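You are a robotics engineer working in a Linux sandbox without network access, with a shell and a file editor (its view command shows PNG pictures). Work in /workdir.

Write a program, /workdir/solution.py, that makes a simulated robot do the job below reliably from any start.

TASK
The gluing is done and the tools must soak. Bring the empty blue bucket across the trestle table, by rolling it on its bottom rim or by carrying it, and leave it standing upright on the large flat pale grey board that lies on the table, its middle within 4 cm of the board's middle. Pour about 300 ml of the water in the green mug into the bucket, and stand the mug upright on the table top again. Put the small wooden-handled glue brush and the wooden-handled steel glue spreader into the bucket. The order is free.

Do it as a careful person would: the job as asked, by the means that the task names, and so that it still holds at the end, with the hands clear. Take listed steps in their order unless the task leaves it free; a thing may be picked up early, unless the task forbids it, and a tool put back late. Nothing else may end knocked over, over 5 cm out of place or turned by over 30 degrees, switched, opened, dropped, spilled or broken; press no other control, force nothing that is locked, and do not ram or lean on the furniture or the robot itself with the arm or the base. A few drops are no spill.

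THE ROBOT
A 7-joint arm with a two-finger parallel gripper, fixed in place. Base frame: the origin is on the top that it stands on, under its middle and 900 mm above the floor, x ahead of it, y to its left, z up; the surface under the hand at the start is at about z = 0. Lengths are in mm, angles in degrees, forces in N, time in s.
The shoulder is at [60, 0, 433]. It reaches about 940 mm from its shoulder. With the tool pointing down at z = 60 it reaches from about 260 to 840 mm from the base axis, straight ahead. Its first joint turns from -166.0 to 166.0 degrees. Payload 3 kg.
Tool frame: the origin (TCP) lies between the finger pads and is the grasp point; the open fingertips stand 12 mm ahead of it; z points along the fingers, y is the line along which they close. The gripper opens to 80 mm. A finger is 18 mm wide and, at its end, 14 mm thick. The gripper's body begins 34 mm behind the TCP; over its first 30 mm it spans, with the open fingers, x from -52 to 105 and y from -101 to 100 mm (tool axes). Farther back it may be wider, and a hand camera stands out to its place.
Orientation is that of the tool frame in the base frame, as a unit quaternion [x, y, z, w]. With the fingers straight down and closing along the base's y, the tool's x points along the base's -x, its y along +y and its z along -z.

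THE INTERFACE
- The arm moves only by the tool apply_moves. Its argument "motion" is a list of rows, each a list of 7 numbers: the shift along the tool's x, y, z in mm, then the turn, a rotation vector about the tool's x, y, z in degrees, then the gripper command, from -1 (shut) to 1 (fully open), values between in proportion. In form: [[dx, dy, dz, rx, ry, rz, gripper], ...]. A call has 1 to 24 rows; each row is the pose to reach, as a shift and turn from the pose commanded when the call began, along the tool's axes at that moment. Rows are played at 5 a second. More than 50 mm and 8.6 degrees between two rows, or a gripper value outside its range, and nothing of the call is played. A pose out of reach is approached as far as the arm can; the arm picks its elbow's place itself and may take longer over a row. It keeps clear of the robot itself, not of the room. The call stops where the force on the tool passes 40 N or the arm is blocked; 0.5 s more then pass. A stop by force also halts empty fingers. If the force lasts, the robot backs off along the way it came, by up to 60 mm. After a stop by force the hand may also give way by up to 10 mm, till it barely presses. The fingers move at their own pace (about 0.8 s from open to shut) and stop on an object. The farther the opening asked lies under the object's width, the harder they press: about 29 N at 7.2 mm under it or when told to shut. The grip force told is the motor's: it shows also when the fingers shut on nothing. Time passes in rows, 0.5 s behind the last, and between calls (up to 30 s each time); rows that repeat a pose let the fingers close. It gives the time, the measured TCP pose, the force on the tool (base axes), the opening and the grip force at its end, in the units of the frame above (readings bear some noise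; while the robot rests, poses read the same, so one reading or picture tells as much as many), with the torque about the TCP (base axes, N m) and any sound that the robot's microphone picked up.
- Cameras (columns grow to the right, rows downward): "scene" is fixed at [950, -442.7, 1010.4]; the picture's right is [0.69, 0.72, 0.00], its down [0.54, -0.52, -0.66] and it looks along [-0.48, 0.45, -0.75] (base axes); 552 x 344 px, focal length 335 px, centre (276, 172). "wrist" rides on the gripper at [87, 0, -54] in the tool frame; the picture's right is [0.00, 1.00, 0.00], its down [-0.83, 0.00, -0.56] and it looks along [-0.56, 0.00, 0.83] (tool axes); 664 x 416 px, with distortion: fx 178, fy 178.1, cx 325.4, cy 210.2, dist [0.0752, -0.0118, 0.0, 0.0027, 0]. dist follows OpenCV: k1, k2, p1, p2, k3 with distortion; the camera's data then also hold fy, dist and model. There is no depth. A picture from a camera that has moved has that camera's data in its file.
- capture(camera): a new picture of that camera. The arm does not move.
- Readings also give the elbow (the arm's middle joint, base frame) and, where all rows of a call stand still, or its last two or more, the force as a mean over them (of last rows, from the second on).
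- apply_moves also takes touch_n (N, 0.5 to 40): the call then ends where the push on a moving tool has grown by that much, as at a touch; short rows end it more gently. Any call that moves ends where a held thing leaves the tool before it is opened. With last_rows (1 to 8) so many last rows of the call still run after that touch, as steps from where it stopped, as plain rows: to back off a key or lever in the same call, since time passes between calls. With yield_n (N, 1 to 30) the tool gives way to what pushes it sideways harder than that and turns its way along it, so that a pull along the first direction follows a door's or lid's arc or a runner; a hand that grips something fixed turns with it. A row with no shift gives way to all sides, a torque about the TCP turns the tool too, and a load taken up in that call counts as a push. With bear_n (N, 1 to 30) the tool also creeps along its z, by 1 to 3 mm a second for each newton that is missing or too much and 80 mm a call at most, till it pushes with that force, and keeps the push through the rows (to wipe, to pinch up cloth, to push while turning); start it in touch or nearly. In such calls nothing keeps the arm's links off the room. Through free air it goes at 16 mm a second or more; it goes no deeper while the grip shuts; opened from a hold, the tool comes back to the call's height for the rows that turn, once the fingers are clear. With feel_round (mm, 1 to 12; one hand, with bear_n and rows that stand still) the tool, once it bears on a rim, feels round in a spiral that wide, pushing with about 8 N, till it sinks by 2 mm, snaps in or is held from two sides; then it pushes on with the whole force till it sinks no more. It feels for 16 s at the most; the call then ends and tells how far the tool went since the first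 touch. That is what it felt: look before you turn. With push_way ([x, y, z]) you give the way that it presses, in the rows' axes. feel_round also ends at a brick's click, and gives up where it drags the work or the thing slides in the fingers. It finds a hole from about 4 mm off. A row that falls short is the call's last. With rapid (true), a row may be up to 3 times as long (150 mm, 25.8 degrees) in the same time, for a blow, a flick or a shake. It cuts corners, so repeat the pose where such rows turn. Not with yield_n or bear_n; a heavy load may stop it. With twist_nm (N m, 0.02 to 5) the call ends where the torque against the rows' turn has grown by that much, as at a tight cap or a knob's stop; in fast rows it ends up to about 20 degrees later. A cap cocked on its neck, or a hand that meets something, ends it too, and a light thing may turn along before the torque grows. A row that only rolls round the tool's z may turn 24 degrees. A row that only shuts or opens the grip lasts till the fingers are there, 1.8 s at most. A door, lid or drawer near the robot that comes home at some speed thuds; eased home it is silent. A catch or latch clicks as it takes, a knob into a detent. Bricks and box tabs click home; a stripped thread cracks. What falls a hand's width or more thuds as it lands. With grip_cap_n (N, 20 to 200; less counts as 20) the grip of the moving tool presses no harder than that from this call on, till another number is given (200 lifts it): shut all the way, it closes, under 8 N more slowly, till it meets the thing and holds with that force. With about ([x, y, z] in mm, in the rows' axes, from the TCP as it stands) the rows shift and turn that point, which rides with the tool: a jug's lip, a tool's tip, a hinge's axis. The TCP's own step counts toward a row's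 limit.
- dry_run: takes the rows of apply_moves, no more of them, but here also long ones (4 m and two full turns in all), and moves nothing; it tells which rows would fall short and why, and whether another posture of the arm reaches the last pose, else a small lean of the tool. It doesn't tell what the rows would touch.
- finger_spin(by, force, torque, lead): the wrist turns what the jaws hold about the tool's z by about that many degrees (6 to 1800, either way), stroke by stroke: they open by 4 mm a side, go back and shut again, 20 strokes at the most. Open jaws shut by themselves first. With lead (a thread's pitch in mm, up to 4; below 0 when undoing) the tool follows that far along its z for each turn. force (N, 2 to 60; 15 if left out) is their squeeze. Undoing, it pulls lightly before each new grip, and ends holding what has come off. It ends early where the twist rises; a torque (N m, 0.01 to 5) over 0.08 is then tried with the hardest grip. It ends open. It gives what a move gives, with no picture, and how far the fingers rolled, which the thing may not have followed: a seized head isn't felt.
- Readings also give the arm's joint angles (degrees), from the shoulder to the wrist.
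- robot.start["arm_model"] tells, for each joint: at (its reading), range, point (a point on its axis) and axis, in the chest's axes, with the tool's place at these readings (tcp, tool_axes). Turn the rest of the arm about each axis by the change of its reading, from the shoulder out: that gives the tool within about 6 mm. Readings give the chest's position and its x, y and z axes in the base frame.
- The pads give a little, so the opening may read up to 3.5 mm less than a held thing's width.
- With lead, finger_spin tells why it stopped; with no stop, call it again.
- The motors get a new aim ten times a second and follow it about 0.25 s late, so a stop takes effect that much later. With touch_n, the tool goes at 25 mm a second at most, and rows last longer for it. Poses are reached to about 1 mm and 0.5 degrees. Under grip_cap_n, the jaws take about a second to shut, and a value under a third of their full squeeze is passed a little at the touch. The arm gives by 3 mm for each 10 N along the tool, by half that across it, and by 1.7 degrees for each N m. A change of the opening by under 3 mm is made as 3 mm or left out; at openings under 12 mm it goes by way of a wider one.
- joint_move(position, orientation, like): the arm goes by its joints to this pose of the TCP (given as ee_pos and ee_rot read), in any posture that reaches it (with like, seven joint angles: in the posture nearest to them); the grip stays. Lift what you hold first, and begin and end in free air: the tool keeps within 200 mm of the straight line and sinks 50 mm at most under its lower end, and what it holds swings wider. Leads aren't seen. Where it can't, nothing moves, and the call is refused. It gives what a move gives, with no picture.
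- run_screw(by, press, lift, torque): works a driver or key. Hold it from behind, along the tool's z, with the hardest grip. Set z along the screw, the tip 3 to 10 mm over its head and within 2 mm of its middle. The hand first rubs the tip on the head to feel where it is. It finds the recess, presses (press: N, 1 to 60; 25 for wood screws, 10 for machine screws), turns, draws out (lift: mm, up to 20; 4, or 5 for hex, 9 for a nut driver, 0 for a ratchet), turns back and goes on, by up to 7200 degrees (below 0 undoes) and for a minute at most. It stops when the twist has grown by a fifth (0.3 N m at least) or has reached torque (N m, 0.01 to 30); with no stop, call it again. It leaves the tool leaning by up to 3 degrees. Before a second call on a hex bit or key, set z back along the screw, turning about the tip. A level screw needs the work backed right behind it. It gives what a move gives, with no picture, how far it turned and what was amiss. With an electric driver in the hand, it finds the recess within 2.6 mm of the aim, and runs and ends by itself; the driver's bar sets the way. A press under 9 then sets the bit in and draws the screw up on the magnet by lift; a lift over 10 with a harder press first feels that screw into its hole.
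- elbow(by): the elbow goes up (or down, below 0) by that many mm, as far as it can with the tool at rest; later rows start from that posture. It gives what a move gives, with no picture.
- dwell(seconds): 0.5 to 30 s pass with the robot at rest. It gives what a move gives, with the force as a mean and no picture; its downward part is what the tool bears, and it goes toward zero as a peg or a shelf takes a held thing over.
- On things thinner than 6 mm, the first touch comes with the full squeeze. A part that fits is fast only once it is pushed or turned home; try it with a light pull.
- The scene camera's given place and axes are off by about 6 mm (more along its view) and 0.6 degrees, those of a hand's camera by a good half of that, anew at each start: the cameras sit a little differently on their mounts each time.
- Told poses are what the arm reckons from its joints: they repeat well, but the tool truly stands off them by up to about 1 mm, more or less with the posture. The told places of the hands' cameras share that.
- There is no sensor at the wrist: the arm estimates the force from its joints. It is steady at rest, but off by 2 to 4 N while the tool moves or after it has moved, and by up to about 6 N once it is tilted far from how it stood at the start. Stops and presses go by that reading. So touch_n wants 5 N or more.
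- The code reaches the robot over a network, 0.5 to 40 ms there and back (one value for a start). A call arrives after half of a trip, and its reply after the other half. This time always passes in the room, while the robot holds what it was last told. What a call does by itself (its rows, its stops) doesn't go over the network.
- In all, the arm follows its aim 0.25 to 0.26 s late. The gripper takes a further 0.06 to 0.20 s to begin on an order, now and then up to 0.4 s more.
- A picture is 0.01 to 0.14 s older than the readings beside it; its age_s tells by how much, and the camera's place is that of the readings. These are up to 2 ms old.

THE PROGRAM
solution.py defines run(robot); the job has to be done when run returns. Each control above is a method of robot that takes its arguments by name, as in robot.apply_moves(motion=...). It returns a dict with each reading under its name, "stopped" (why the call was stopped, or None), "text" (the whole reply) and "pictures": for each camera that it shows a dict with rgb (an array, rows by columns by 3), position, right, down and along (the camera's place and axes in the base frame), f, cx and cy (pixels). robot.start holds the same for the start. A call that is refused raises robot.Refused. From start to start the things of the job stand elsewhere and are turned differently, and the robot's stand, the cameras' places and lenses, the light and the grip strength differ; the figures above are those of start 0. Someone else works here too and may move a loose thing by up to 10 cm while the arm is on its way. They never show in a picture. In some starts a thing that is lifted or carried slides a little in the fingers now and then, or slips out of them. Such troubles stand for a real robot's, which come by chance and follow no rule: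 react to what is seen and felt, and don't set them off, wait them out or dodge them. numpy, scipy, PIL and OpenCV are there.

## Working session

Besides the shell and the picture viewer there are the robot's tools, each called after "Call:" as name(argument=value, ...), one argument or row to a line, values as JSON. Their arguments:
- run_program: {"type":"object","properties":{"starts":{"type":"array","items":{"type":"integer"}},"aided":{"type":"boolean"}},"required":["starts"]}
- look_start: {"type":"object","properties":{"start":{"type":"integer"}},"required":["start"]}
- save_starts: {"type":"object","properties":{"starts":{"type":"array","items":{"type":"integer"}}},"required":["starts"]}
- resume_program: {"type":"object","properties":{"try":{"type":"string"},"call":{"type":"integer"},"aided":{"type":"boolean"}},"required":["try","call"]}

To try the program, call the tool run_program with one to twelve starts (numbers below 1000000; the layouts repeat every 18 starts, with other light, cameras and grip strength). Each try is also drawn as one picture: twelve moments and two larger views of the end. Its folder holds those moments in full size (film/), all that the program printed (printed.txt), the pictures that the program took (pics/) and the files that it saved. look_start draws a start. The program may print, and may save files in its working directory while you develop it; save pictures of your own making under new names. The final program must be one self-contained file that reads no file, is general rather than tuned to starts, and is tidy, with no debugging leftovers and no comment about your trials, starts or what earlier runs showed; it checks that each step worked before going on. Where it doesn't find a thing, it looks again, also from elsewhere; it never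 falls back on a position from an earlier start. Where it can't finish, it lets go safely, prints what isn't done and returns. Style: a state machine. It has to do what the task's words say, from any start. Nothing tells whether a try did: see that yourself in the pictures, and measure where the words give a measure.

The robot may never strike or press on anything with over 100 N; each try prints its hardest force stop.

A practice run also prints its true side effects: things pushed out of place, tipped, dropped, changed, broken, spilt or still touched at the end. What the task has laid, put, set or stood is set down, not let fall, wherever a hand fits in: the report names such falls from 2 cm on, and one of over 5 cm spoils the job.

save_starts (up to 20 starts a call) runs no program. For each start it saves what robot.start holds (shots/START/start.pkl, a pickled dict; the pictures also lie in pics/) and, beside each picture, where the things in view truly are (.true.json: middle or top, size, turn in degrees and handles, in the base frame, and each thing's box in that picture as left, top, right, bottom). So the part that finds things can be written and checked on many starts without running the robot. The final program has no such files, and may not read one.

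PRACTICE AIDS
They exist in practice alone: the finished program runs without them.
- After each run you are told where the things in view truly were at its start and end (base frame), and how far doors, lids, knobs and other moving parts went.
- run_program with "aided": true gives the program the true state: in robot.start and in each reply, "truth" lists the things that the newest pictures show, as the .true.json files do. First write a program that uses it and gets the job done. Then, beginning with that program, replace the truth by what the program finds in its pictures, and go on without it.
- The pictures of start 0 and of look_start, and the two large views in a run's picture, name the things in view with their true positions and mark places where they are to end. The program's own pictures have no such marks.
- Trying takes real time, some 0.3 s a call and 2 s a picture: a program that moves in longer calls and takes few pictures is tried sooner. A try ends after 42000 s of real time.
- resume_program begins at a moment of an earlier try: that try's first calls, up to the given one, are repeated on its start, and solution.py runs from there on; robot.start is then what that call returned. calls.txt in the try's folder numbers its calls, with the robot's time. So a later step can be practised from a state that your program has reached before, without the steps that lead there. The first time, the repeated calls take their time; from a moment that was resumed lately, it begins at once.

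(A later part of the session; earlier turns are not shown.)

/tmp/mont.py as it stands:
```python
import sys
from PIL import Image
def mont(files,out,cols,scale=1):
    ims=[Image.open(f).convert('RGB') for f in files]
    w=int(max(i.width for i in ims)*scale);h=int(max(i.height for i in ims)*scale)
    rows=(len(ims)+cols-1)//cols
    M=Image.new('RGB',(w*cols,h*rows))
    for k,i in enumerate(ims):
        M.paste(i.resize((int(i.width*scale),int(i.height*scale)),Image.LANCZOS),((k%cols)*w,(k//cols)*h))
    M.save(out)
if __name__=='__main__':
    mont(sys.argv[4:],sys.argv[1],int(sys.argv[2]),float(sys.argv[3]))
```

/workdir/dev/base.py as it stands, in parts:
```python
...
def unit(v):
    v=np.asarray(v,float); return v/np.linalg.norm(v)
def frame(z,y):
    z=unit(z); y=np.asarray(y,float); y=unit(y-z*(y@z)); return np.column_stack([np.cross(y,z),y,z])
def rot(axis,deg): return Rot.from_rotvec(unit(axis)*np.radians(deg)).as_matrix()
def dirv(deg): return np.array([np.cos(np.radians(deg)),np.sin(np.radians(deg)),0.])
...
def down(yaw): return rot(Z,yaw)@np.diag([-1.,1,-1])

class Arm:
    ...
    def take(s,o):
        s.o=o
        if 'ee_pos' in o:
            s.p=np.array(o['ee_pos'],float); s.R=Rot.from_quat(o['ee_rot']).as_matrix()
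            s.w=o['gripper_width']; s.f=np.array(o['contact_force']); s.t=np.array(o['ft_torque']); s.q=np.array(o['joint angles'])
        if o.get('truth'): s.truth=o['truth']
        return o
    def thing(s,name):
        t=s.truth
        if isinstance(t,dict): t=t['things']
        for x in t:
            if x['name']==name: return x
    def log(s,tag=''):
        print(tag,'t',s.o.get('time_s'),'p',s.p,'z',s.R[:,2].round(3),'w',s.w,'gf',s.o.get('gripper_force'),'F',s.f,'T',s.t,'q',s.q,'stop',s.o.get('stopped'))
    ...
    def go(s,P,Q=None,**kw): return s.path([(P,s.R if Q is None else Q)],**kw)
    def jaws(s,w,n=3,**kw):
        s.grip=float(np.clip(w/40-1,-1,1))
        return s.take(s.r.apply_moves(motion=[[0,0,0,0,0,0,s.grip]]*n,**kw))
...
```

```bash
cd /workdir/runs/003_start13; head -c 5500 printed.txt | cut -c1-420; ls pics | grep png | tr '\n' ' '
```

```text
down t 7.3 p [ 365.2 -251.1  225.9] z [-0.002 -0.004 -1.   ] w 50.0 gf 0.0 F [-0.7  0.   1.5] T [ 0.1  -0.05  0.28] q [-20.9  -1.2 -18.7 157.2  -1.4  23.8  11.3] stop None
shut t 9.4 p [ 365.2 -251.   225.8] z [-0.01  -0.008 -1.   ] w 6.1 gf 22.8 F [0.7 1.6 2.2] T [-0.08  0.4   0.02] q [-20.9  -1.1 -18.7 157.1  -2.9  24.1  13. ] stop None
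lift t 12.4 p [ 364.4 -251.1  394.6] z [ 0.014  0.007 -1.   ] w 7.1 gf 23.1 F [-1.5 -1.1 -8.2] T [ 0.43 -0.44 -0.18] q [-23.2 -25.5 -16.3 149.6  -7.4  54.9  15.5] stop None
{'name': 'washing bucket', 'centre': [296.0, -316.0, 273.0], 'size': [240.0, 240.0, 250.0], 'yaw': -167.0, 'tilt': 11, 'foot_top_z': [118.0, 427.0]}
over t 22.5 p [369.  462.5 395.3] z [-0.003  0.001 -1.   ] w 7.3 gf 23.4 F [-2.3 -1.3 -4.7] T [ 0.53 -0.02 -0.07] q [ 26.6   4.1  30.1 119.6  -2.3  57.   17.4] stop None
{'name': 'washing bucket', 'centre': [434.0, 395.0, 268.0], 'size': [240.0, 240.0, 250.0], 'yaw': -76.0, 'tilt': 11, 'foot_top_z': [114.0, 422.0]}
set t 26.6 p [370.2 463.4 239.5] z [ 0.01  -0.011 -1.   ] w 5.9 gf 22.9 F [-4.4 -3.3 12.2] T [-0.28 -0.32  0.2 ] q [ 30.5  20.2  25.7 125.1 -15.6  37.8  27.3] stop None
{'name': 'washing bucket', 'centre': [448.0, 379.0, 133.0], 'size': [240.0, 240.0, 250.0], 'yaw': -76.0, 'tilt': 0, 'foot_top_z': [8.0, 258.0]}
mug shut t 50.6 p [347.1 -17.3 101.8] z [-0.002 -0.004 -1.   ] w 5.5 gf 23.4 F [-2.7 -1.8  2.3] T [-0.29 -0.03  0.08] q [ 84.7  48.  -58.5 160.1 101.9  40.2 -57.5] stop None
lift t 52.5 p [346.9 -17.1 132.1] z [ 0.001  0.012 -1.   ] w 4.2 gf 22.8 F [-1.9  0.  -6.4] T [ 0.42 -0.18 -0.17] q [ 89.9  42.2 -66.7 163.3  94.4  38.8 -54.4] stop None
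{'name': 'mug', 'centre': [340.0, -80.0, 67.0], 'size': [143.0, 100.0, 120.0], 'yaw': 89.0, 'tilt': 5, 'foot_top_z': [1.0, 132.0]}
lift t 56.7 p [348.4 -16.1 401.6] z [ 0.  0. -1.] w 4.2 gf 23.2 F [-2.2 -2.3 -6.7] T [ 0.45 -0.21 -0.16] q [ 125.5   67.4 -134.2  161.    42.1   81.1  -30.2] stop None
{'name': 'mug', 'centre': [342.0, -80.0, 337.0], 'size': [143.0, 100.0, 120.0], 'yaw': 90.0, 'tilt': 4, 'foot_top_z': [272.0, 402.0]}
over t 65.2 p [377.6 461.3 381. ] z [ 0.001  0.003 -1.   ] w 4.2 gf 23.6 F [-1.4 -0.1 -4.6] T [ 0.14 -0.06  0.02] q [132.1  53.7 -93.5 115.8  55.6  77.5 -21.1] stop None
{'stopped': None, 'text': 'every row is in reach', 'every row is in reach': '', 'truth': [{'name': 'washing bucket', 'centre': [448.0, 379.0, 133.0], 'size': [240.0, 240.0, 250.0], 'yaw': -76.0, 'tilt': 0, 'foot_top_z': [8.0, 258.0]}, {'name': 'board offcut', 'centre': [444.0, 376.0, 4.0], 'size': [250.0, 360.0, 8.0], 'yaw': 86.0, 'tilt': 0, 'foot_top_z': [0.0, 8.0]}, {'name': 'mug', 'centre': [423.0, 416.0, 316.0], 
pour25 t 74.9 p [378.4 460.1 411.6] z [-0.266  0.319 -0.91 ] w 4.2 gf 23.0 F [-1.  -0.2 -6.3] T [ 0.22 -0.01 -0.33] q [128.9  39.5 -94.2 117.7  64.9  82.  -27.9] stop None
{'name': 'mug', 'centre': [403.0, 439.0, 326.0], 'size': [143.0, 100.0, 120.0], 'yaw': 142.0, 'tilt': 28, 'foot_top_z': [236.0, 416.0]} {'name': 'washing bucket', 'centre': [448.0, 379.0, 133.0], 'size': [240.0, 240.0, 250.0], 'yaw': -76.0, 'tilt': 0, 'foot_top_z': [8.0, 258.0]}
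pour35 t 81.1 p [383.2 455.8 418.5] z [-0.374  0.442 -0.815] w 4.2 gf 22.9 F [-1.3 -2.2 -5.2] T [ 0.18  0.01 -0.25] q [125.   34.1 -92.4 118.4  69.2  85.  -31.5] stop None
{'name': 'mug', 'centre': [397.0, 447.0, 329.0], 'size': [143.0, 100.0, 120.0], 'yaw': 143.0, 'tilt': 39, 'foot_top_z': [233.0, 425.0]} {'name': 'washing bucket', 'centre': [448.0, 379.0, 133.0], 'size': [240.0, 240.0, 250.0], 'yaw': -76.0, 'tilt': 0, 'foot_top_z': [8.0, 258.0]}
pour45 t 87.3 p [388.9 449.3 419.1] z [-0.461  0.537 -0.706] w 4.0 gf 22.8 F [-0.5  0.3 -4.5] T [-0.16  0.01 -0.07] q [119.2  29.1 -88.2 119.1  72.6  87.7 -35.3] stop None
{'name': 'mug', 'centre': [393.0, 453.0, 328.0], 'size': [143.0, 100.0, 120.0], 'yaw': 146.0, 'tilt': 48, 'foot_top_z': [229.0, 427.0]} {'name': 'washing bucket', 'centre': [448.0, 379.0, 133.0], 'size': [240.0, 240.0, 250.0], 'yaw': -76.0, 'tilt': 0, 'foot_top_z': [8.0, 258.0]}
pour55 t 93.6 p [395.9 441.  417.1] z [-0.528  0.626 -0.574] w 4.0 gf 23.1 F [ 0.1 -0.6 -3.5] T [-0.15 -0.16 -0.16] q [111.   26.3 -82.6 120.1  77.3  92.2 -39.8] stop None
{'name': 'mug', 'centre': [391.0, 456.0, 327.0], 'size': [143.0, 100.0, 120.0], 'yaw': 150.0, 'tilt': 58, 'foot_top_z': [228.0, 427.0]} {'name': 'washing bucket', 'centre': [448.0, 379.0, 133.0], 'size': [240.0, 240.0, 250.0], 'yaw': -76.0, 'tilt': 0, 'foot_top_z': [8.0, 258.0]}
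pour65 t 99.8 p [404.1 430.6 410. ] z [-0.584  0.69  -0.428] w 4.0 gf 23.2 F [ 0.3 -0.7 -2.4] T [-0.22 -0.1  -0.11] q [ 99.9  26.3 -74.7 120.2  82.1  99.2 -44. ] stop None
{'name': 'mug', 'centre': [389.0, 457.0, 325.0], 'size': [143.0, 100.0, 120.0], 'yaw': 157.0, 'tilt': 68, 'foot_top_z': [228.0, 421.0]} {'name': 'washing bucket', 'centre': [448.0, 379.0, 133.0], 'size': [240.0, 240.0, 250.0], 'yaw': -76.0, 'tilt': 0, 'foot_top_z': [8.0, 258.0]}
STOP time_s: 122.1
ee_pos: [347.2, -17.4, 115.7]
ee_rot: [0.095, 0.995, -0.008, 0.0]
contact_force: [-1.
000_scene.png 000_wrist.png 009_scene.png 013_scene.png 019_scene.png 021_wrist.png 024_wrist.png 026_wrist.png 032_wrist.png 034_wrist.png 036_wrist.png 039_scene.png 048_wrist.png 049_scene.png 053_wrist.png 054_scene.png 058_wrist.png 059_scene.png 063_wrist.png 064_scene.png 068_wrist.png 069_scene.png 083_wrist.png 085_wrist.png 088_wrist.png 093_wrist.png 096_wrist.png 100_wrist.png 101_scene.png 103_wrist.png 108_wrist.png 
```

```bash
cd /workdir/runs/003_start13; grep -n -A16 "^STOP" printed.txt | head -20 | cut -c1-300; cd pics; python3 /tmp/mont.py /tmp/m.png 3 0.9 024_wrist.png 034_wrist.png 053_wrist.png 058_wrist.png 068_wrist.png 069_scene.png 083_wrist.png 085_wrist.png 093_wrist.png
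```

```text
26:STOP time_s: 122.1
27-ee_pos: [347.2, -17.4, 115.7]
28-ee_rot: [0.095, 0.995, -0.008, 0.0]
29-contact_force: [-1.8, 1.8, 5.8]
30-ft_torque: [-0.18, 0.1, 0.06]
31-gripper_width: 2.9
32-gripper_force: 23.0
33-joint angles: [83.3, 41.0, -59.2, 161.3, 97.0, 33.9, -56.2]
34-elbow: [158.1, 229.1, 644.0]
35-joints allow a turn about the tool's z of: [170.0, -150.0]
36-chest position: [-0.1, -0.0, 433.1]
37-chest axes: [[1.0, -0.0001, 0.0], [0.0001, 1.0, 0.0], [0.0, 0.0, 1.0]]
38-stops so far: 1, the hardest at 57 N
39-stopped in row 7: the force on the tool passed its limit at 57 N (the readings are from after the stop); the commanded pose is now the measured one
40-set t 122.1 p [347.2 -17.4 115.7] z [-0.002 -0.016 -1.   ] w 2.9 gf 23.0 F [-1.8  1.8  5.8] T [-0.18  0.1   0.06] q [ 83.3  41.  -59.2 161.3  97.   33.9 -56.2] stop stopped in row 7: the force on the tool passed its limit at 57 N (the readings are from after the stop); the commanded pose is now t
41-{'name': 'mug', 'centre': [342.0, -83.0, 60.0], 'size': [143.0, 100.0, 120.0], 'yaw': 94.0, 'tilt': 0, 'foot_top_z': [0.0, 120.0]}
42-[[ 7.32468042e-01  3.74606593e-01  5.68472046e-01]
--
47:STOP time_s: 138.8
48-ee_pos: [501.1, -115.3, 36.6]
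```

View /tmp/m.png

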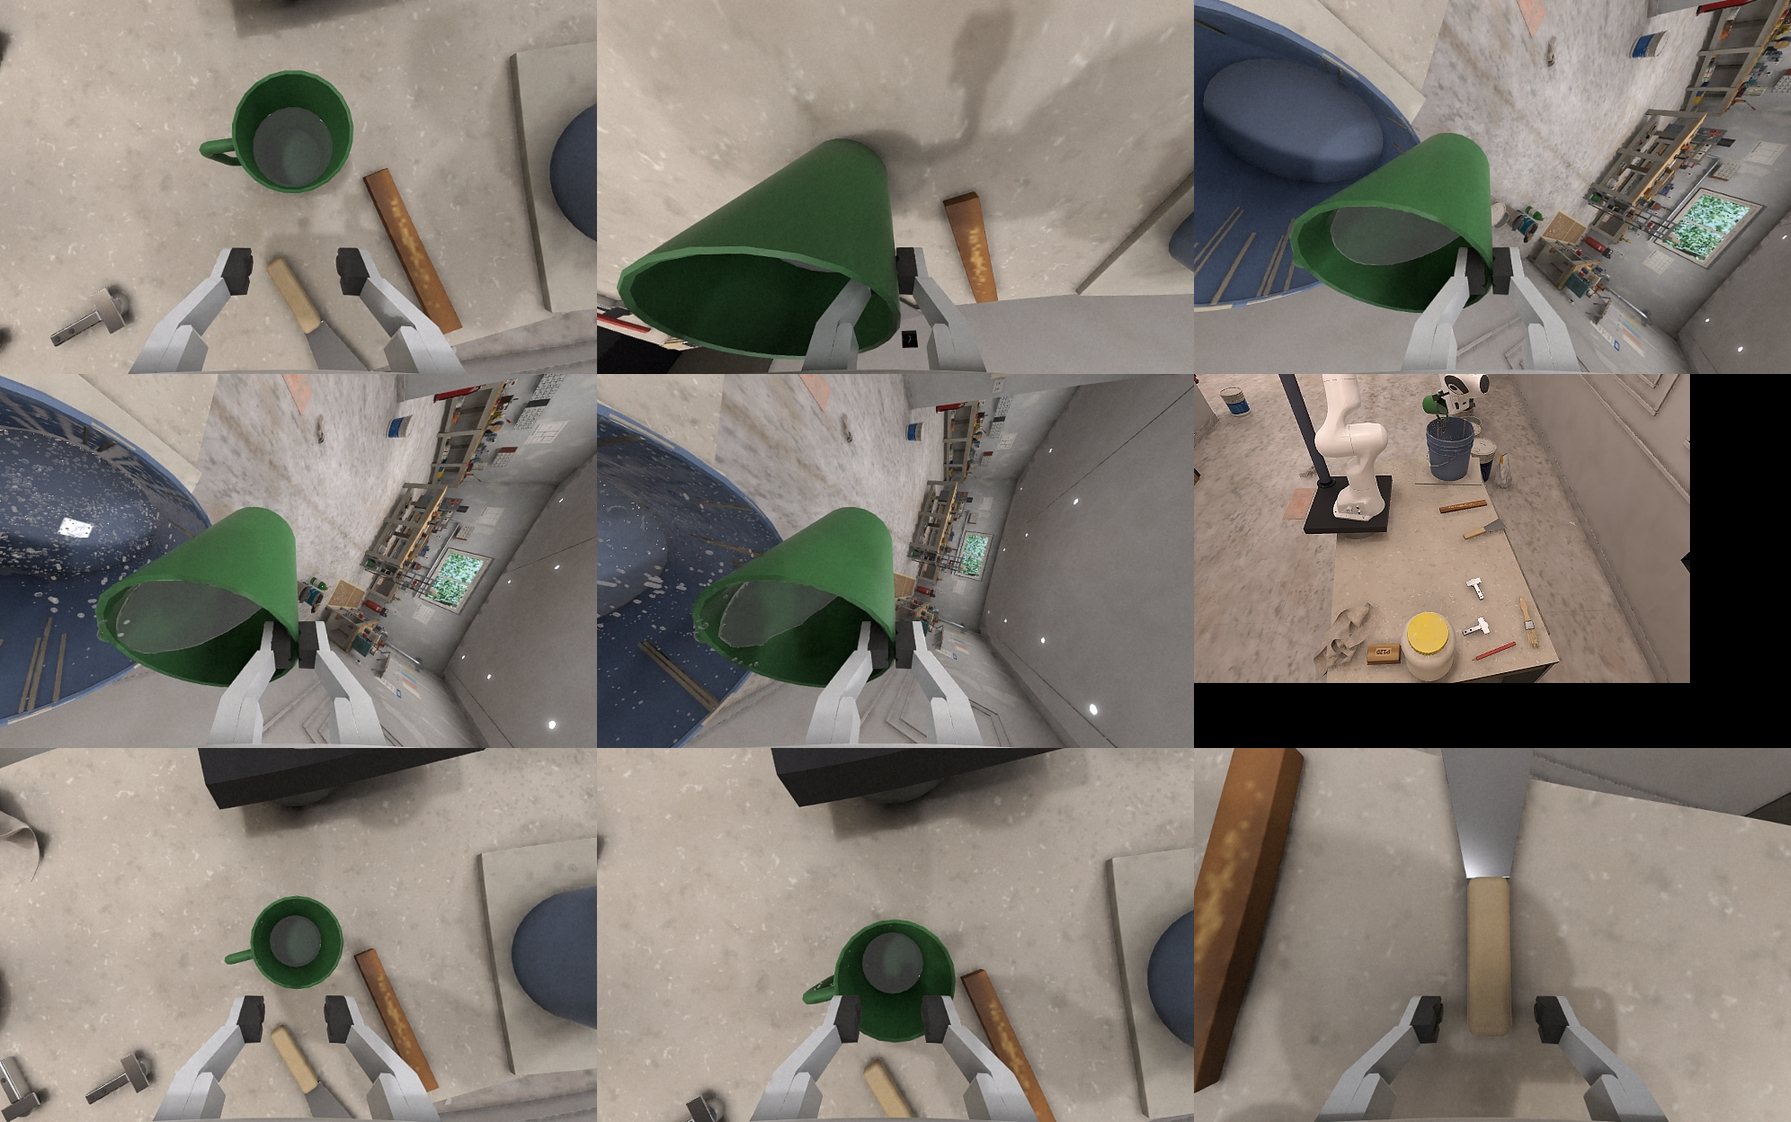

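```bash
cd /workdir; cat > dev/kin.py <<'E'
class Kinematics:
    """The arm's geometry, worked on many postures at once (degrees, mm, base frame)."""
    EASY = np.array([0.0, 0.0, 0.0, 110.0, 0.0, 70.0, -45.0])
    PULL = np.array([0.1, 0.1, 1.0, 0.1, 0.3, 0.1, 0.05])

    def __init__(self, start):
        model = start["arm_model"]
        chest = np.array(start["chest position"], float)
        self.at = np.array(model["at"], float)
        self.low, self.high = np.array(model["range"], float).T
        self.point = np.array(model["point"], float) + chest
        self.axis = np.array([unit(a) for a in model["axis"]])
        self.tcp = np.array(model["tcp"], float) + chest
        self.tool = Rot.from_matrix(np.array(model["tool_axes"], float).T).as_matrix()
        self.skew = np.array([np.cross(np.eye(3), a) for a in self.axis])

    def forward(self, q):
        """TCP places, tool axes, and each joint's point and axis."""
        turn = np.radians(q - self.at)
        R, t = np.tile(np.eye(3), (len(q), 1, 1)), np.zeros((len(q), 3))
        points, axes = [], []
        for i, K in enumerate(self.skew):
            points.append(R @ self.point[i] + t)
            axes.append(R @ self.axis[i])
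            angle = turn[:, i, None, None]
            R = R @ (np.eye(3) + np.sin(angle) * K + (1 - np.cos(angle)) * (K @ K))
            t = points[-1] - R @ self.point[i]
        return R @ self.tcp + t, R @ self.tool, np.stack(points, 1), np.stack(axes, 1)

    def solve(self, q, places, turns, rounds, ease=0.1):
        """Postures near q that reach the poses, and by how much they miss them (mm)."""
        for k in range(rounds + 1):
            p, R, points, axes = self.forward(q)
            error = np.hstack([(places - p) / 300, Rot.from_matrix(turns @ R.transpose(0, 2, 1)).as_rotvec()])
            size = np.linalg.norm(error, axis=1)
            if k == rounds:
                return q, size * 300
            error *= np.minimum(1, 0.4 / (size + 1e-9))[:, None]
            J = np.concatenate([np.cross(axes, p[:, None] - points) / 300, axes], 2).transpose(0, 2, 1)
            inverse = J.transpose(0, 2, 1) @ np.linalg.inv(J @ J.transpose(0, 2, 1) + 1e-3 * np.eye(6))
            wish = ease * self.PULL * (self.EASY - q)
            wish += 3 * ease * (np.maximum(0, self.low + 25 - q) - np.maximum(0, q - self.high + 25))
            wish = np.radians(wish)[..., None] * (k < rounds - 3)
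            step = wish + inverse @ (error[..., None] - J @ wish)
            q = np.clip(q + np.degrees(step[..., 0]), self.low, self.high)

    def seeds(self, places, turns):
        """Elbow-up postures from which to solve for these poses."""
        q = np.tile([0.0, 15.0, 0.0, 110.0, 0.0, 55.0, 0.0], (len(places), 1))
        q[:, 0] = np.degrees(np.arctan2(places[:, 1], places[:, 0]))
        mismatch = self.forward(q)[1].transpose(0, 2, 1) @ turns
        roll = np.degrees(np.arctan2(mismatch[:, 1, 0] - mismatch[:, 0, 1], mismatch[:, 0, 0] + mismatch[:, 1, 1]))
        middle = (self.low[6] + self.high[6]) / 2
        q[:, 6] = np.clip(middle + wrap(roll - middle), self.low[6], self.high[6])
        return q

    def margin(self, q):
        return np.minimum(q - self.low, self.high - q).min(axis=1)

    def spheres(self, q):
        """Balls that cover the forearm, the wrist and the hand: middles and radii."""
        p, R, points, axes = self.forward(q)
        elbow, wrist = points[:, 3], points[:, 4]
        arm = [elbow + (wrist - elbow) * s for s in (0, 0.25, 0.5, 0.75, 1)]
        arm += [wrist + axes[:, 5] * 70, wrist - axes[:, 5] * 70]
        hand = p[:, None] + HAND_BALLS[:, :3] @ R.transpose(0, 2, 1)
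        return np.concatenate([np.stack(arm, 1), hand], 1), np.r_[[80] * 4, 65, 55, 55, HAND_BALLS[:, 3]]

HAND_BALLS = np.array([[0, y, -66, 36] for y in (-70, -35, 0, 35, 70)]
                      + [[0, 0, -130, 52], [0, 0, -190, 55], [0, 0, -240, 52], [87, 0, -62, 30], [-32, 0, -75, 28]], float)
def wrap(d): return (d+180)%360-180
E
cat dev/base.py dev/kin.py > /tmp/k.py; cat >> /tmp/k.py <<'E'
import time
d=pickle.load(open('/workdir/shots/13/start.pkl','rb'))
K=Kinematics(d)
Q=np.array([[-20.9,-1.2,-18.7,157.2,-1.4,23.8,11.3],[125.5,67.4,-134.2,161.,42.1,81.1,-30.2],[99.9,26.3,-74.7,120.2,82.1,99.2,-44.],[-1.9,40.9,-13.9,133.5,131.6,38.7,18.3]])
p,R,pts,ax=K.forward(Q); print(p.round(1)); print(R[:,:,2].round(3))
t=time.time(); q,m=K.solve(K.seeds(p,R),p,R,40); print(q.round(0),m.round(2),time.time()-t)
P=np.tile(p,(50,1));RR=np.tile(R,(50,1,1)); t=time.time(); q,m=K.solve(K.seeds(P,RR),P,RR,40);print(time.time()-t)
c,r=K.spheres(Q[3:]); 
for a,b in zip(c[0],r): print(a.round(),b, round(np.hypot(max(0,np.hypot(a[0]-342,a[1]+61)-50),max(0,a[2]-120))-b))
E
python3 /tmp/k.py
```

```text
[[ 365.8 -251.3  226.3]
 [ 348.6  -16.2  402.1]
 [ 403.9  430.4  410.2]
 [ 501.4 -115.5   36.6]]
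[[-0.    -0.004 -1.   ]
 [ 0.001 -0.    -1.   ]
 [-0.584  0.69  -0.427]
 [ 0.563  0.231 -0.793]]
[[ -36.   -1.   -3.  157.   -1.   24.   11.]
 [  -4.  -48.    1.  164.    1.   64.    7.]
 [  29.    9.    5.  121.   66.   78.  -39.]
 [ -43.   56.    8.  139.  -41.  -33. -204.]] [ 0.    0.    0.   55.01] 0.010274887084960938
0.035619497299194336
[327. -29. 620.] 80.0 420
[354. -50. 528.] 80.0 328
[381. -71. 436.] 80.0 236
[409. -92. 344.] 80.0 145
[ 436. -113.  252.] 65.0 79
[ 477. -168.  265.] 55.0 135
[395. -58. 239.] 55.0 64
[438. -66.  89.] 36.0 10
[451. -98.  89.] 36.0 29
[ 464. -131.   89.] 36.0 55
[ 477. -163.   89.] 36.0 84
[ 490. -196.   89.] 36.0 114
[ 428. -145.  140.] 52.0 21
[ 394. -159.  187.] 55.0 36
[ 366. -171.  227.] 52.0 72
[ 531. -104.  139.] 30.0 115
[ 436. -142.   77.] 28.0 46
```

```bash
cd /workdir; python3 - <<'E'
s=open('dev/kin.py').read()
s=s.replace('''HAND_BALLS = np.array([[0, y, -66, 36] for y in (-70, -35, 0, 35, 70)]''','''HAND_BALLS = np.array([[0, y, z, 28] for y in (-78, -39, 0, 39, 78) for z in (-58, -85)]''')
open('dev/kin.py','w').write(s)
E
cat > dev/common.py <<'E'
np.set_printoptions(suppress=True,precision=2,linewidth=200)
def az(p): return np.degrees(np.arctan2(p[1],p[0]))
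def arc(p,R,P,Q,n=8):
    rv=Rot.from_matrix(Q@R.T).as_rotvec(); out=[]
    for k in range(1,n+1):
        t=k/n; r=np.hypot(*p[:2])*(1-t)+np.hypot(*P[:2])*t
        out.append((dirv(az(p)*(1-t)+az(P)*t)*r+Z*(p[2]*(1-t)+P[2]*t),Rot.from_rotvec(rv*t).as_matrix()@R))
    return out
def rate(K,paths,obst=()):
    P=np.array([[x[0] for x in p] for p in paths]); R=np.array([[x[1] for x in p] for p in paths])
    q,miss=K.solve(K.seeds(P[:,0],R[:,0]),P[:,0],R[:,0],40); q0=q; mar=K.margin(q); clr=np.full(len(q),99.)
    for k in range(P.shape[1]):
        q,m=K.solve(q,P[:,k],R[:,k],8,0.03); miss=np.maximum(miss,m); mar=np.minimum(mar,K.margin(q))
        c,r=K.spheres(q)
        for (x,y,rr,h) in obst:
            clr=np.minimum(clr,(np.hypot(np.maximum(0,np.hypot(c[...,0]-x,c[...,1]-y)-rr),np.maximum(0,c[...,2]-h))-r).min(1))
    return q0,miss,mar,clr
def fly(a,K,p,R,q=None):
    if q is None: q=K.solve(K.seeds(p[None],R[None]),p[None],R[None],40)[0][0]
    return a.take(a.r.joint_move(position=list(map(float,p)),orientation=list(map(float,Rot.from_matrix(R).as_quat())),like=list(map(float,q))))
def lookpose(P,h,yaw,tilt=34):
    R=down(yaw)@rot([0,1,0],tilt); return np.array([P[0],P[1],h])-R@np.array([87,0,-54]),R
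def show(a,n):
    t=a.thing(n); return '%s c %s tilt %s yaw %s foot %s'%(n,t['centre'],t['tilt'],t['yaw'],t['foot_top_z']) if t else None
E
cat > dev/e3.py <<'E'
def run(robot):
    a=Arm(robot); K=Kinematics(robot.start)
    T={n:a.thing(n) for n in ['washing bucket','board offcut','mug','glue brush','glue spreader']}
    b=np.array(T['washing bucket']['centre']); m=np.array(T['mug']['centre']); hy=T['mug']['yaw']
    m=m+dirv(hy)*21.5
    for depth in (18,10,26):
        t=a.thing('mug'); m=np.array(t['centre'])+dirv(t['yaw'])*21.5
        C=[]
        for ang in range(0,360,15):
            if abs(wrap(ang-hy-180))<40: continue
            for s in (1,-1):
                g=m+dirv(ang)*48; g[2]=120-depth; R=frame(-Z,s*dirv(ang)); C.append([(g+Z*300,R),(g+Z*150,R),(g,R)])
        q0,miss,mar,clr=rate(K,C,[(b[0],b[1],120,250)])
        i=np.argmax(np.minimum(mar,40)+np.minimum(clr,40)-miss*10); (p0,R),_,(g,_)=C[i]; print(q0[i],miss[i],mar[i],clr[i])
        fly(a,K,p0,R,q0[i]); a.jaws(36); a.go(g+Z*40,R); a.go(g,R,step=10); a.jaws(0,5); a.log('shut %d'%depth)
        for dz in (3,6,10,15,20,30,40,60):
            a.go(g+Z*dz,R,step=3); t=a.thing('mug'); print('  dz',dz,'w',a.w,'F',a.f[2],'below tcp %.0f'%(a.p[2]-t['centre'][2]-60+depth),t['tilt'],t['foot_top_z'])
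        a.take(robot.dwell(seconds=10)); t=a.thing('mug'); print('  dwell slip %.0f'%(a.p[2]-t['centre'][2]-60+depth),t['tilt'])
        a.go(a.p-Z*(t['foot_top_z'][0]+4),R,step=3); a.log('set'); a.jaws(36); a.go(g+Z*300,R); print(show(a,'mug'))
    for depth in (18,10,28):
        b=np.array(a.thing('washing bucket')['centre'])
        u=dirv(az(b)-90); g=b+u*115; g[2]=250-depth; R=frame(-Z,-u)
        fly(a,K,g+Z*170,R); a.jaws(50); a.go(g+Z*40,R); a.go(g,R,step=10); a.jaws(0,5); a.log('bucket shut %d'%depth)
        for dz in (10,20,40,70):
            a.go(g+Z*dz,R,step=5); t=a.thing('washing bucket'); print('  dz',dz,'w',a.w,'F',a.f[2],'below tcp %.0f'%(a.p[2]-t['centre'][2]-125+depth),t['tilt'],t['foot_top_z'])
        a.take(robot.dwell(seconds=10)); t=a.thing('washing bucket'); print('  dwell slip %.0f'%(a.p[2]-t['centre'][2]-125+depth),t['tilt'])
        a.go(g+Z*5,R,step=4); a.log('set'); a.jaws(50); a.go(g+Z*170,R); print(show(a,'washing bucket'))
E
cat dev/base.py dev/kin.py dev/common.py dev/e3.py > solution.py
```

```text
(no output)
```

Call:
run_program(
  starts=[13,2,14,17],
  aided=true,
)

```text
start 13: the program ran to its end; ended at 204 s after 90 calls; force stops 0; side effects: none; picture: runs/004_start13/film.png
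truly, at the start (base frame, mm): washing bucket middle [279.0, -325.0, 125.0], turned -169.0 degrees; board offcut middle [444.0, 376.0, 4.0], turned 86.0 degrees; mug middle [337.0, -86.0, 60.0], turned 86.0 degrees; glue brush middle [680.0, -524.0, 8.0], turned 92.0 degrees; glue spreader middle [580.0, -83.0, 9.0], turned -158.0 degrees
truly, at the end (base frame, mm): washing bucket middle [259.0, -308.0, 125.0], turned -155.0 degrees; board offcut middle [444.0, 376.0, 4.0], turned 86.0 degrees; mug middle [352.0, -91.0, 60.0], turned 90.0 degrees; glue brush middle [680.0, -524.0, 8.0], turned 92.0 degrees; glue spreader middle [580.0, -83.0, 9.0], turned -158.0 degrees; glue jar lid middle [321.0, -629.0, 197.0], turned 170.0 degrees; washing bucket handle middle [217.0, -217.0, 93.0], turned to 131.6 degrees (shut -132.0, open 132.0); glue jar middle [321.0, -629.0, 103.0], turned 170.0 degrees; sanding block middle [170.0, -620.0, 15.0], turned 180.0 degrees; cotton rag middle [26.0, -564.0, 16.0], its own corners [[28.0, -571.0, 1.0], [-70.0, -677.0, -60.0], [-16.0, -588.0, 39.0], [161.0, -477.0, 1.0]], 27% lying open
truly, parts that move: washing bucket handle turns from -132 (shut) to 132 (open) degrees: 131.6 at the start, 131.6 to 131.6 on the way, 131.6 at the end
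 2 3 [0.0, 126.0]
  dz 10 w 5.2 F -4.9 below tcp 3 4 [2.0, 130.0]
  dz 15 w 5.2 F -5.6 below tcp 2 3 [11.0, 137.0]
  dz 20 w 5.2 F -4.4 below tcp 2 3 [15.0, 142.0]
  dz 30 w 5.2 F -6.2 below tcp 2 4 [25.0, 151.0]
  dz 40 w 5.2 F -5.8 below tcp 3 4 [34.0, 161.0]
  dz 60 w 5.2 F -7.1 below tcp 2 4 [54.0, 181.0]
  dwell slip 3 4
set t 106.2 p [395.1 -69.6  98. ] z [-0.01 -0.   -1.  ] w 5.2 gf 22.9 F [-0.5 -1.1  0.1] T [ 0.14 -0.06  0.09] q [-11.4  22.3  -0.9 160.9  -2.8  -2.5  80.8] stop None
mug c [352.0, -91.0, 60.0] tilt 0 yaw 90.0 foot [0.0, 120.0]
bucket shut 18 t 119.6 p [ 191.8 -399.9  232.9] z [-0.   -0.01 -1.  ] w 9.0 gf 23.5 F [ 0.7 -2.8  2. ] T [0.15 0.15 0.13] q [-64.5   1.1  -7.2 152.7  -0.1  26.  -22.2] stop None
  dz 10 w 9.0 F -4.2 below tcp 5 2 [-2.0, 260.0]
  dz 20 w 9.4 F -7.1 below tcp 11 5 [-5.0, 272.0]
  dz 40 w 10.5 F -6.8 below tcp 18 8 [1.0, 298.0]
  dz 70 w 10.7 F -6.9 below tcp 19 9 [25.0, 327.0]
  dwell slip 19 9
set t 139.4 p [ 192.  -399.6  239.4] z [ 0.    0.02 -1.  ] w 5.9 gf 23.8 F [-1.2 -1.9  4.1] T [ 0.56 -0.13  0.12] q [-63.4   0.3  -8.3 151.9   1.   28.6 -23.3] stop None
washing bucket c [277.0, -323.0, 125.0] tilt 0 yaw -167.0 foot [0.0, 250.0]
bucket shut 10 t 150.3 p [ 189.4 -398.6  240.3] z [ 0.01  0.01 -1.  ] w 5.7 gf 22.5 F [-1.1 -1.9  0.5] T [ 0.15 -0.55 -0.17] q [-64.6  -0.4  -7.5 152.8   1.   27.7 -23.2] stop None
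  dz 10 w 5.0 F -2.5 below tcp 6 2 [-2.0, 261.0]
  dz 20 w 4.8 F -5.7 below tcp 10 5 [-5.0, 273.0]
  dz 40 w 6.7 F -5.7 below tcp 19 10 [-5.0, 298.0]
  dz 70 w 6.7 F -7.4 below tcp 19 10 [24.0, 327.0]
  dwell slip 20 10
set t 170.1 p [ 189.7 -398.3  246.9] z [ 0.01  0.02 -1.  ] w 4.8 gf 23.4 F [-1.5 -1.8  2.6] T [ 0.35 -0.29  0.21] q [-63.1  -1.3  -9.  152.3   1.6  29.8 -24.4] stop None
washing bucket c [269.0, -318.0, 125.0] tilt 0 yaw -162.0 foot [0.0, 250.0]
bucket shut 28 t 181.0 p [ 181.5 -391.9  222.4] z [ 0.    0.01 -1.  ] w 12.8 gf 23.2 F [-2.8 -2.  -0.7] T [ 0.26 -0.18  0.05] q [-64.7   1.5  -8.  154.4   1.4  24.2 -23.9] stop None
  dz 10 w 12.6 F -5.1 below tcp 5 2 [-3.0, 261.0]
  dz 20 w 12.4 F -5.2 below tcp 11 5 [-6.0, 274.0]
  dz 40 w 13.0 F -5.6 below tcp 21 12 [-11.0, 298.0]
  dz 70 w 14.5 F -5.4 below tcp 39 25 [-20.0, 336.0]
  dwell slip 39 25
set t 201.0 p [ 180.3 -392.   226.8] z [ 0.01  0.01 -1.  ] w 12.2 gf 22.9 F [-2.  -3.3  0.2] T [ 0.61 -0.18  0.09] q [-63.3   0.8  -9.6 154.1   1.7  25.6 -24.7] stop None
washing bucket c [259.0, -308.0, 125.0] tilt 0 yaw -155.0 foot [0.0, 250.0]

start 2: the program ran to its end; ended at 200 s after 90 calls; force stops 0; side effects: none; picture: runs/004_start2/film.png
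truly, at the start (base frame, mm): washing bucket middle [359.0, -166.0, 125.0], turned -90.0 degrees; board offcut middle [148.0, 465.0, 4.0], turned -35.0 degrees; mug middle [493.0, 269.0, 60.0], turned 25.0 degrees; glue brush middle [862.0, 55.0, 8.0], turned 144.0 degrees; glue spreader middle [629.0, 196.0, 9.0], turned 53.0 degrees
truly, at the end (base frame, mm): washing bucket middle [381.0, -196.0, 125.0], turned -106.0 degrees; board offcut middle [148.0, 465.0, 4.0], turned -35.0 degrees; mug middle [511.0, 276.0, 60.0], turned 26.0 degrees; glue brush middle [862.0, 55.0, 8.0], turned 144.0 degrees; glue spreader middle [629.0, 196.0, 9.0], turned 53.0 degrees; washing bucket handle middle [285.0, -169.0, 93.0], turned to 131.6 degrees (shut -132.0, open 132.0); cotton rag middle [488.0, -451.0, 16.0], its own corners [[494.0, -454.0, 1.0], [500.0, -598.0, -60.0], [476.0, -498.0, 39.0], [522.0, -294.0, 1.0]], 27% lying open
truly, parts that move: washing bucket handle turns from -132 (shut) to 132 (open) degrees: 131.6 at the start, 131.6 to 131.6 on the way, 131.6 at the end
z 6 w 5.3 F 1.9 below tcp 4 4 [-3.0, 126.0]
  dz 10 w 5.0 F -5.7 below tcp 5 5 [-4.0, 128.0]
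  dz 15 w 5.0 F -5.1 below tcp 4 3 [8.0, 137.0]
  dz 20 w 5.0 F -5.8 below tcp 4 3 [12.0, 141.0]
  dz 30 w 5.0 F -5.2 below tcp 4 4 [21.0, 151.0]
  dz 40 w 5.0 F -5.2 below tcp 4 4 [31.0, 161.0]
  dz 60 w 5.0 F -6.7 below tcp 4 4 [51.0, 180.0]
  dwell slip 5 4
set t 103.7 p [566.4 305.9  99.8] z [ 0. -0. -1.] w 5.0 gf 41.1 F [ 0.   0.6 -4.7] T [ 0.14 -0.31 -0.08] q [ 28.9  40.4   2.  114.8  -3.9  24.9 -86. ] stop None
mug c [511.0, 276.0, 60.0] tilt 0 yaw 26.0 foot [0.0, 120.0]
bucket shut 18 t 116.1 p [ 310.2 -270.1  232.2] z [-0.  0. -1.] w 11.5 gf 40.7 F [1.1 0.5 0.8] T [ 0.04  0.05 -0.04] q [-40.6  -6.1  -7.  161.9  -1.9  24.3 -21.6] stop None
  dz 10 w 11.5 F -5.7 below tcp 5 2 [-1.0, 260.0]
  dz 20 w 6.2 F -7.5 below tcp 8 6 [-3.0, 278.0]
  dz 40 w 3.6 F -6.1 below tcp 10 7 [10.0, 300.0]
  dz 70 w 3.6 F -5.8 below tcp 10 8 [39.0, 331.0]
  dwell slip 11 8
set t 136.1 p [ 310.6 -270.9  241.1] z [ 0.    0.04 -1.  ] w 3.4 gf 40.9 F [-0.7 -2.3  6.5] T [0.87 0.07 0.04] q [-39.2  -7.5  -8.8 160.9   0.9  28.  -23.9] stop None
washing bucket c [381.0, -185.0, 125.0] tilt 0 yaw -103.0 foot [0.0, 250.0]
bucket shut 10 t 146.8 p [ 330.8 -287.8  240.9] z [ 0.01  0.02 -1.  ] w 3.1 gf 40.2 F [1.  0.3 1.3] T [ 0.73 -0.21 -0.23] q [-40.4  -3.8  -6.7 156.8   1.5  27.5 -22.1] stop None
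  dz 10 w 3.1 F -1.0 below tcp 5 2 [-1.0, 259.0]
  dz 20 w 2.8 F -6.1 below tcp 10 5 [-3.0, 271.0]
  dz 40 w 2.8 F -6.6 below tcp 6 3 [28.0, 293.0]
  dz 70 w 2.8 F -7.0 below tcp 8 4 [53.0, 321.0]
  dwell slip 8 4
set t 166.4 p [ 330.9 -289.4  246.8] z [ 0.01  0.02 -1.  ] w 2.8 gf 41.0 F [-0.8 -0.8  0. ] T [ 0.28 -0.29 -0.08] q [-39.4  -4.6  -7.9 156.4   1.2  28.9 -22.4] stop None
washing bucket c [374.0, -190.0, 125.0] tilt 0 yaw -101.0 foot [0.0, 250.0]
bucket shut 28 t 176.6 p [ 322.  -292.6  221.8] z [-0.    0.01 -1.  ] w 12.0 gf 40.7 F [ 0.   0.5 -0.2] T [ 0.33 -0.02  0.24] q [-41.4  -0.6  -6.8 157.4   0.6  23.5 -21.9] stop None
  dz 10 w 11.8 F -3.7 below tcp 4 3 [-2.0, 261.0]
  dz 20 w 11.8 F -6.1 below tcp 10 5 [-4.0, 272.0]
  dz 40 w 12.6 F -5.3 below tcp 22 13 [-10.0, 300.0]
  dz 70 w 12.9 F -7.1 below tcp 30 18 [0.0, 330.0]
  dwell slip 30 18
set t 196.5 p [ 321.5 -293.1  227.1] z [ 0.01  0.02 -1.  ] w 11.8 gf 41.1 F [ 0.  -0.3  0.3] T [ 0.2  -0.13 -0.05] q [-40.4  -1.7  -8.  157.5   1.7  24.4 -23.1] stop None
washing bucket c [381.0, -196.0, 125.0] tilt 0 yaw -106.0 foot [0.0, 250.0]

start 14: the program ran to its end; ended at 201 s after 90 calls; force stops 1, the hardest at 44 N; side effects: none; picture: runs/004_start14/film.png
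truly, at the start (base frame, mm): washing bucket middle [335.0, -213.0, 125.0], turned -54.0 degrees; board offcut middle [94.0, 375.0, 4.0], turned -59.0 degrees; mug middle [457.0, 165.0, 60.0], turned 102.0 degrees; trestle table top [324.0, 22.0, 0.0], turned -127.0 degrees; glue brush middle [764.0, 42.0, 8.0], turned -52.0 degrees; glue spreader middle [614.0, 217.0, 9.0], turned -35.0 degrees
truly, at the end (base frame, mm): washing bucket middle [303.0, -248.0, 125.0], turned -53.0 degrees; board offcut middle [94.0, 375.0, 4.0], turned -59.0 degrees; mug middle [473.0, 171.0, 60.0], turned 105.0 degrees; trestle table top [324.0, 22.0, 0.0], turned -127.0 degrees; glue brush middle [764.0, 42.0, 8.0], turned -52.0 degrees; glue spreader middle [614.0, 217.0, 9.0], turned -35.0 degrees; washing bucket handle middle [223.0, -307.0, 93.0], turned to 131.6 degrees (shut -132.0, open 132.0)
truly, parts that move: washing bucket handle turns from -132 (shut) to 132 (open) degrees: 131.6 at the start, 131.6 to 131.6 on the way, 131.6 at the end
w 3.3 gf 42.8 F [ 3.1 -1.9 -0.7] T [ 0.66 -0.13 -0.06] q [-46.9  -7.6  -9.7 161.4  -0.1  26.3 -23.4] stop None
  dz 10 w 3.0 F -0.6 below tcp 5 3 [-2.0, 262.0]
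  dz 20 w 3.0 F -3.3 below tcp 9 5 [-4.0, 271.0]
STOP time_s: 151.9
ee_pos: [266.8, -307.8, 281.1]
ee_rot: [0.28, 0.96, 0.008, 0.001]
contact_force: [-0.3, 1.0, -2.7]
ft_torque: [-0.09, 0.03, -0.02]
gripper_width: 0.0
gripper_force: 30.0
joint angles: [-47.4, -14.8, -9.6, 160.3, -3.0, 34.8, -21.7]
elbow: [48.0, -8.0, 759.1]
joints allow a turn about the tool's z of: [150.0, -230.0]
chest position: [0.1, -0.1, 433.1]
chest axes: [[1.0, 0.0, 0.0], [0.0, 1.0, 0.0], [0.0, 0.0, 1.0]]
stopped in row 5: the held thing left the tool; the commanded pose is now the measured one
  dz 40 w 0.0 F -2.7 below tcp 41 0 [0.0, 250.0]
  dz 70 w 0.0 F -1.8 below tcp 70 0 [0.0, 250.0]
  dwell slip 70 0
set t 168.1 p [ 267.4 -306.7  245.5] z [ 0. -0. -1.] w 0.0 gf 30.1 F [-0.6  0.9 -1.1] T [-0.19 -0.04  0.15] q [-46.8  -8.7  -9.9 161.8  -3.4  26.5 -21. ] stop None
washing bucket c [301.0, -243.0, 125.0] tilt 0 yaw -52.0 foot [0.0, 250.0]
bucket shut 28 t 178.3 p [ 228.5 -331.8  222. ] z [ 0.01  0.01 -1.  ] w 12.2 gf 42.8 F [-1.1  2.  -0.8] T [ 0.52 -0.4   0.62] q [-57.2  -3.5  -6.1 161.2   1.3  22.5 -25.9] stop None
  dz 10 w 11.9 F -4.5 below tcp 5 2 [-2.0, 260.0]
  dz 20 w 12.2 F -6.9 below tcp 8 4 [3.0, 273.0]
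  dz 40 w 2.6 F 0.0 below tcp 36 2 [-2.0, 260.0]
  dz 70 w 3.3 F -8.3 below tcp 50 10 [-4.0, 292.0]
  dwell slip 51 10
STOP time_s: 198.2
ee_pos: [228.7, -335.0, 253.9]
ee_rot: [0.329, 0.944, 0.014, 0.006]
contact_force: [0.4, -0.3, -1.6]
ft_torque: [0.14, -0.13, 0.11]
gripper_width: 2.6
gripper_force: 42.6
joint angles: [-56.1, -9.2, -7.9, 160.2, 0.6, 29.5, -26.0]
elbow: [67.0, -31.0, 757.9]
joints allow a turn about the tool's z of: [150.0, -190.0]
chest position: [0.1, -0.1, 433.1]
chest axes: [[1.0, 0.0, 0.0], [0.0, 1.0, 0.0], [0.0, 0.0, 1.0]]
stops so far: 1, the hardest at 44 N
stopped in row 15: the force on the tool passed its limit at 44 N (the readings are from after the stop); the commanded pose is now the measured one
set t 198.2 p [ 228.7 -335.   253.9] z [ 0.02  0.02 -1.  ] w 2.6 gf 42.6 F [ 0.4 -0.3 -1.6] T [ 0.14 -0.13  0.11] q [-56.1  -9.2  -7.9 160.2   0.6  29.5 -26. ] stop stopped in row 15: the force on the tool passed its limit at 44 N (the readings are from after the stop); the commanded pose is now the measured one
washing bucket c [303.0, -248.0, 125.0] tilt 0 yaw -53.0 foot [0.0, 250.0]

start 17: the program ran to its end; ended at 198 s after 90 calls; force stops 0; side effects: none; picture: runs/004_start17/film.png
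truly, at the start (base frame, mm): washing bucket middle [395.0, -180.0, 125.0], turned 149.0 degrees; board offcut middle [180.0, 319.0, 4.0], turned -34.0 degrees; mug middle [487.0, 123.0, 60.0], turned 21.0 degrees; trestle table top [430.0, -13.0, 0.0], turned -127.0 degrees; glue brush middle [924.0, 25.0, 8.0], turned -18.0 degrees; glue spreader middle [679.0, 104.0, 9.0], turned -140.0 degrees
truly, at the end (base frame, mm): washing bucket middle [414.0, -206.0, 125.0], turned 135.0 degrees; board offcut middle [180.0, 319.0, 4.0], turned -34.0 degrees; mug middle [505.0, 123.0, 60.0], turned 22.0 degrees; trestle table top [430.0, -13.0, 0.0], turned -127.0 degrees; glue brush middle [924.0, 25.0, 8.0], turned -18.0 degrees; glue spreader middle [679.0, 104.0, 9.0], turned -140.0 degrees; washing bucket handle middle [485.0, -135.0, 93.0], turned to 131.6 degrees (shut -132.0, open 132.0)
truly, parts that move: washing bucket handle turns from -132 (shut) to 132 (open) degrees: 131.6 at the start, 131.6 to 131.6 on the way, 131.6 at the end
cp 3 4 [-4.0, 127.0]
  dz 10 w 5.1 F -6.5 below tcp 3 4 [-2.0, 131.0]
  dz 15 w 4.9 F -7.4 below tcp 3 4 [8.0, 139.0]
  dz 20 w 5.1 F -6.9 below tcp 3 3 [13.0, 143.0]
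  dz 30 w 5.1 F -7.3 below tcp 3 3 [21.0, 151.0]
  dz 40 w 5.1 F -8.5 below tcp 3 4 [31.0, 162.0]
  dz 60 w 5.1 F -7.6 below tcp 3 4 [52.0, 182.0]
  dwell slip 3 4
set t 103.4 p [565.2 121.2  99.5] z [-0.01  0.   -1.  ] w 5.1 gf 31.3 F [ 1.   1.2 -7.2] T [-0.16 -0.16  0.06] q [ 11.8  33.5   1.3 129.8  -2.   17.  -60.2] stop None
mug c [505.0, 123.0, 60.0] tilt 0 yaw 22.0 foot [0.0, 120.0]
bucket shut 18 t 115.3 p [ 346.9 -285.1  232.3] z [-0.01 -0.   -1.  ] w 11.9 gf 31.5 F [-0.5  1.  -3.5] T [-0.08 -0.15  0.07] q [-40.1  -1.   -4.7 155.4  -0.9  25.7 -19.5] stop None
  dz 10 w 11.9 F -5.5 below tcp 5 3 [-2.0, 262.0]
  dz 20 w 12.4 F -7.7 below tcp 9 5 [-3.0, 273.0]
  dz 40 w 12.4 F -8.5 below tcp 8 4 [20.0, 294.0]
  dz 70 w 12.4 F -8.1 below tcp 9 5 [49.0, 325.0]
  dwell slip 9 5
set t 134.8 p [ 347.  -284.5  237.8] z [ 0.01  0.02 -1.  ] w 11.9 gf 30.9 F [ 1.6  0.8 -3.7] T [-0.09  0.15 -0.03] q [-39.1  -2.   -5.7 155.3   1.6  27.1 -21.2] stop None
washing bucket c [402.0, -185.0, 125.0] tilt 0 yaw 146.0 foot [0.0, 250.0]
bucket shut 10 t 144.4 p [ 354.  -289.2  240.8] z [ 0.01  0.01 -1.  ] w 3.5 gf 30.6 F [ 0.3  2.6 -2.2] T [ 0.33 -0.16  0.32] q [-39.8  -1.4  -4.8 153.9   1.4  27.8 -21.8] stop None
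  dz 10 w 3.0 F -2.3 below tcp 5 3 [-2.0, 261.0]
  dz 20 w 3.0 F -6.6 below tcp 10 5 [-4.0, 271.0]
  dz 40 w 3.2 F -8.5 below tcp 10 5 [19.0, 293.0]
  dz 70 w 3.2 F -8.7 below tcp 10 5 [47.0, 322.0]
  dwell slip 10 5
set t 163.9 p [ 353.7 -289.7  247.9] z [ 0.01  0.02 -1.  ] w 3.0 gf 30.7 F [ 0.5 -1.  -0.2] T [ 0.3  -0.08  0.02] q [-38.8  -2.5  -6.1 153.7   1.8  29.1 -21.3] stop None
washing bucket c [409.0, -198.0, 125.0] tilt 0 yaw 140.0 foot [0.0, 250.0]
bucket shut 28 t 174.8 p [ 359.2 -301.4  222. ] z [ 0.    0.01 -1.  ] w 12.4 gf 30.7 F [-0.2  1.2 -2.5] T [ 0.2  -0.04  0.31] q [-40.3   3.5  -4.8 151.8   1.6  24.9 -21.1] stop None
  dz 10 w 11.9 F -5.0 below tcp 4 3 [-2.0, 261.0]
  dz 20 w 12.2 F -7.5 below tcp 10 5 [-4.0, 272.0]
  dz 40 w 12.7 F -7.9 below tcp 22 13 [-8.0, 298.0]
  dz 70 w 13.5 F -8.3 below tcp 37 25 [-14.0, 328.0]
  dwell slip 37 25
set t 194.7 p [ 359.2 -302.1  227.7] z [ 0.01  0.01 -1.  ] w 11.9 gf 30.9 F [-0.1  0.  -2.4] T [ 0.18 -0.16  0.11] q [-39.6   2.6  -5.6 151.6   2.3  26.2 -21.4] stop None
washing bucket c [414.0, -206.0, 125.0] tilt 0 yaw 135.0 foot [0.0, 250.0]
```

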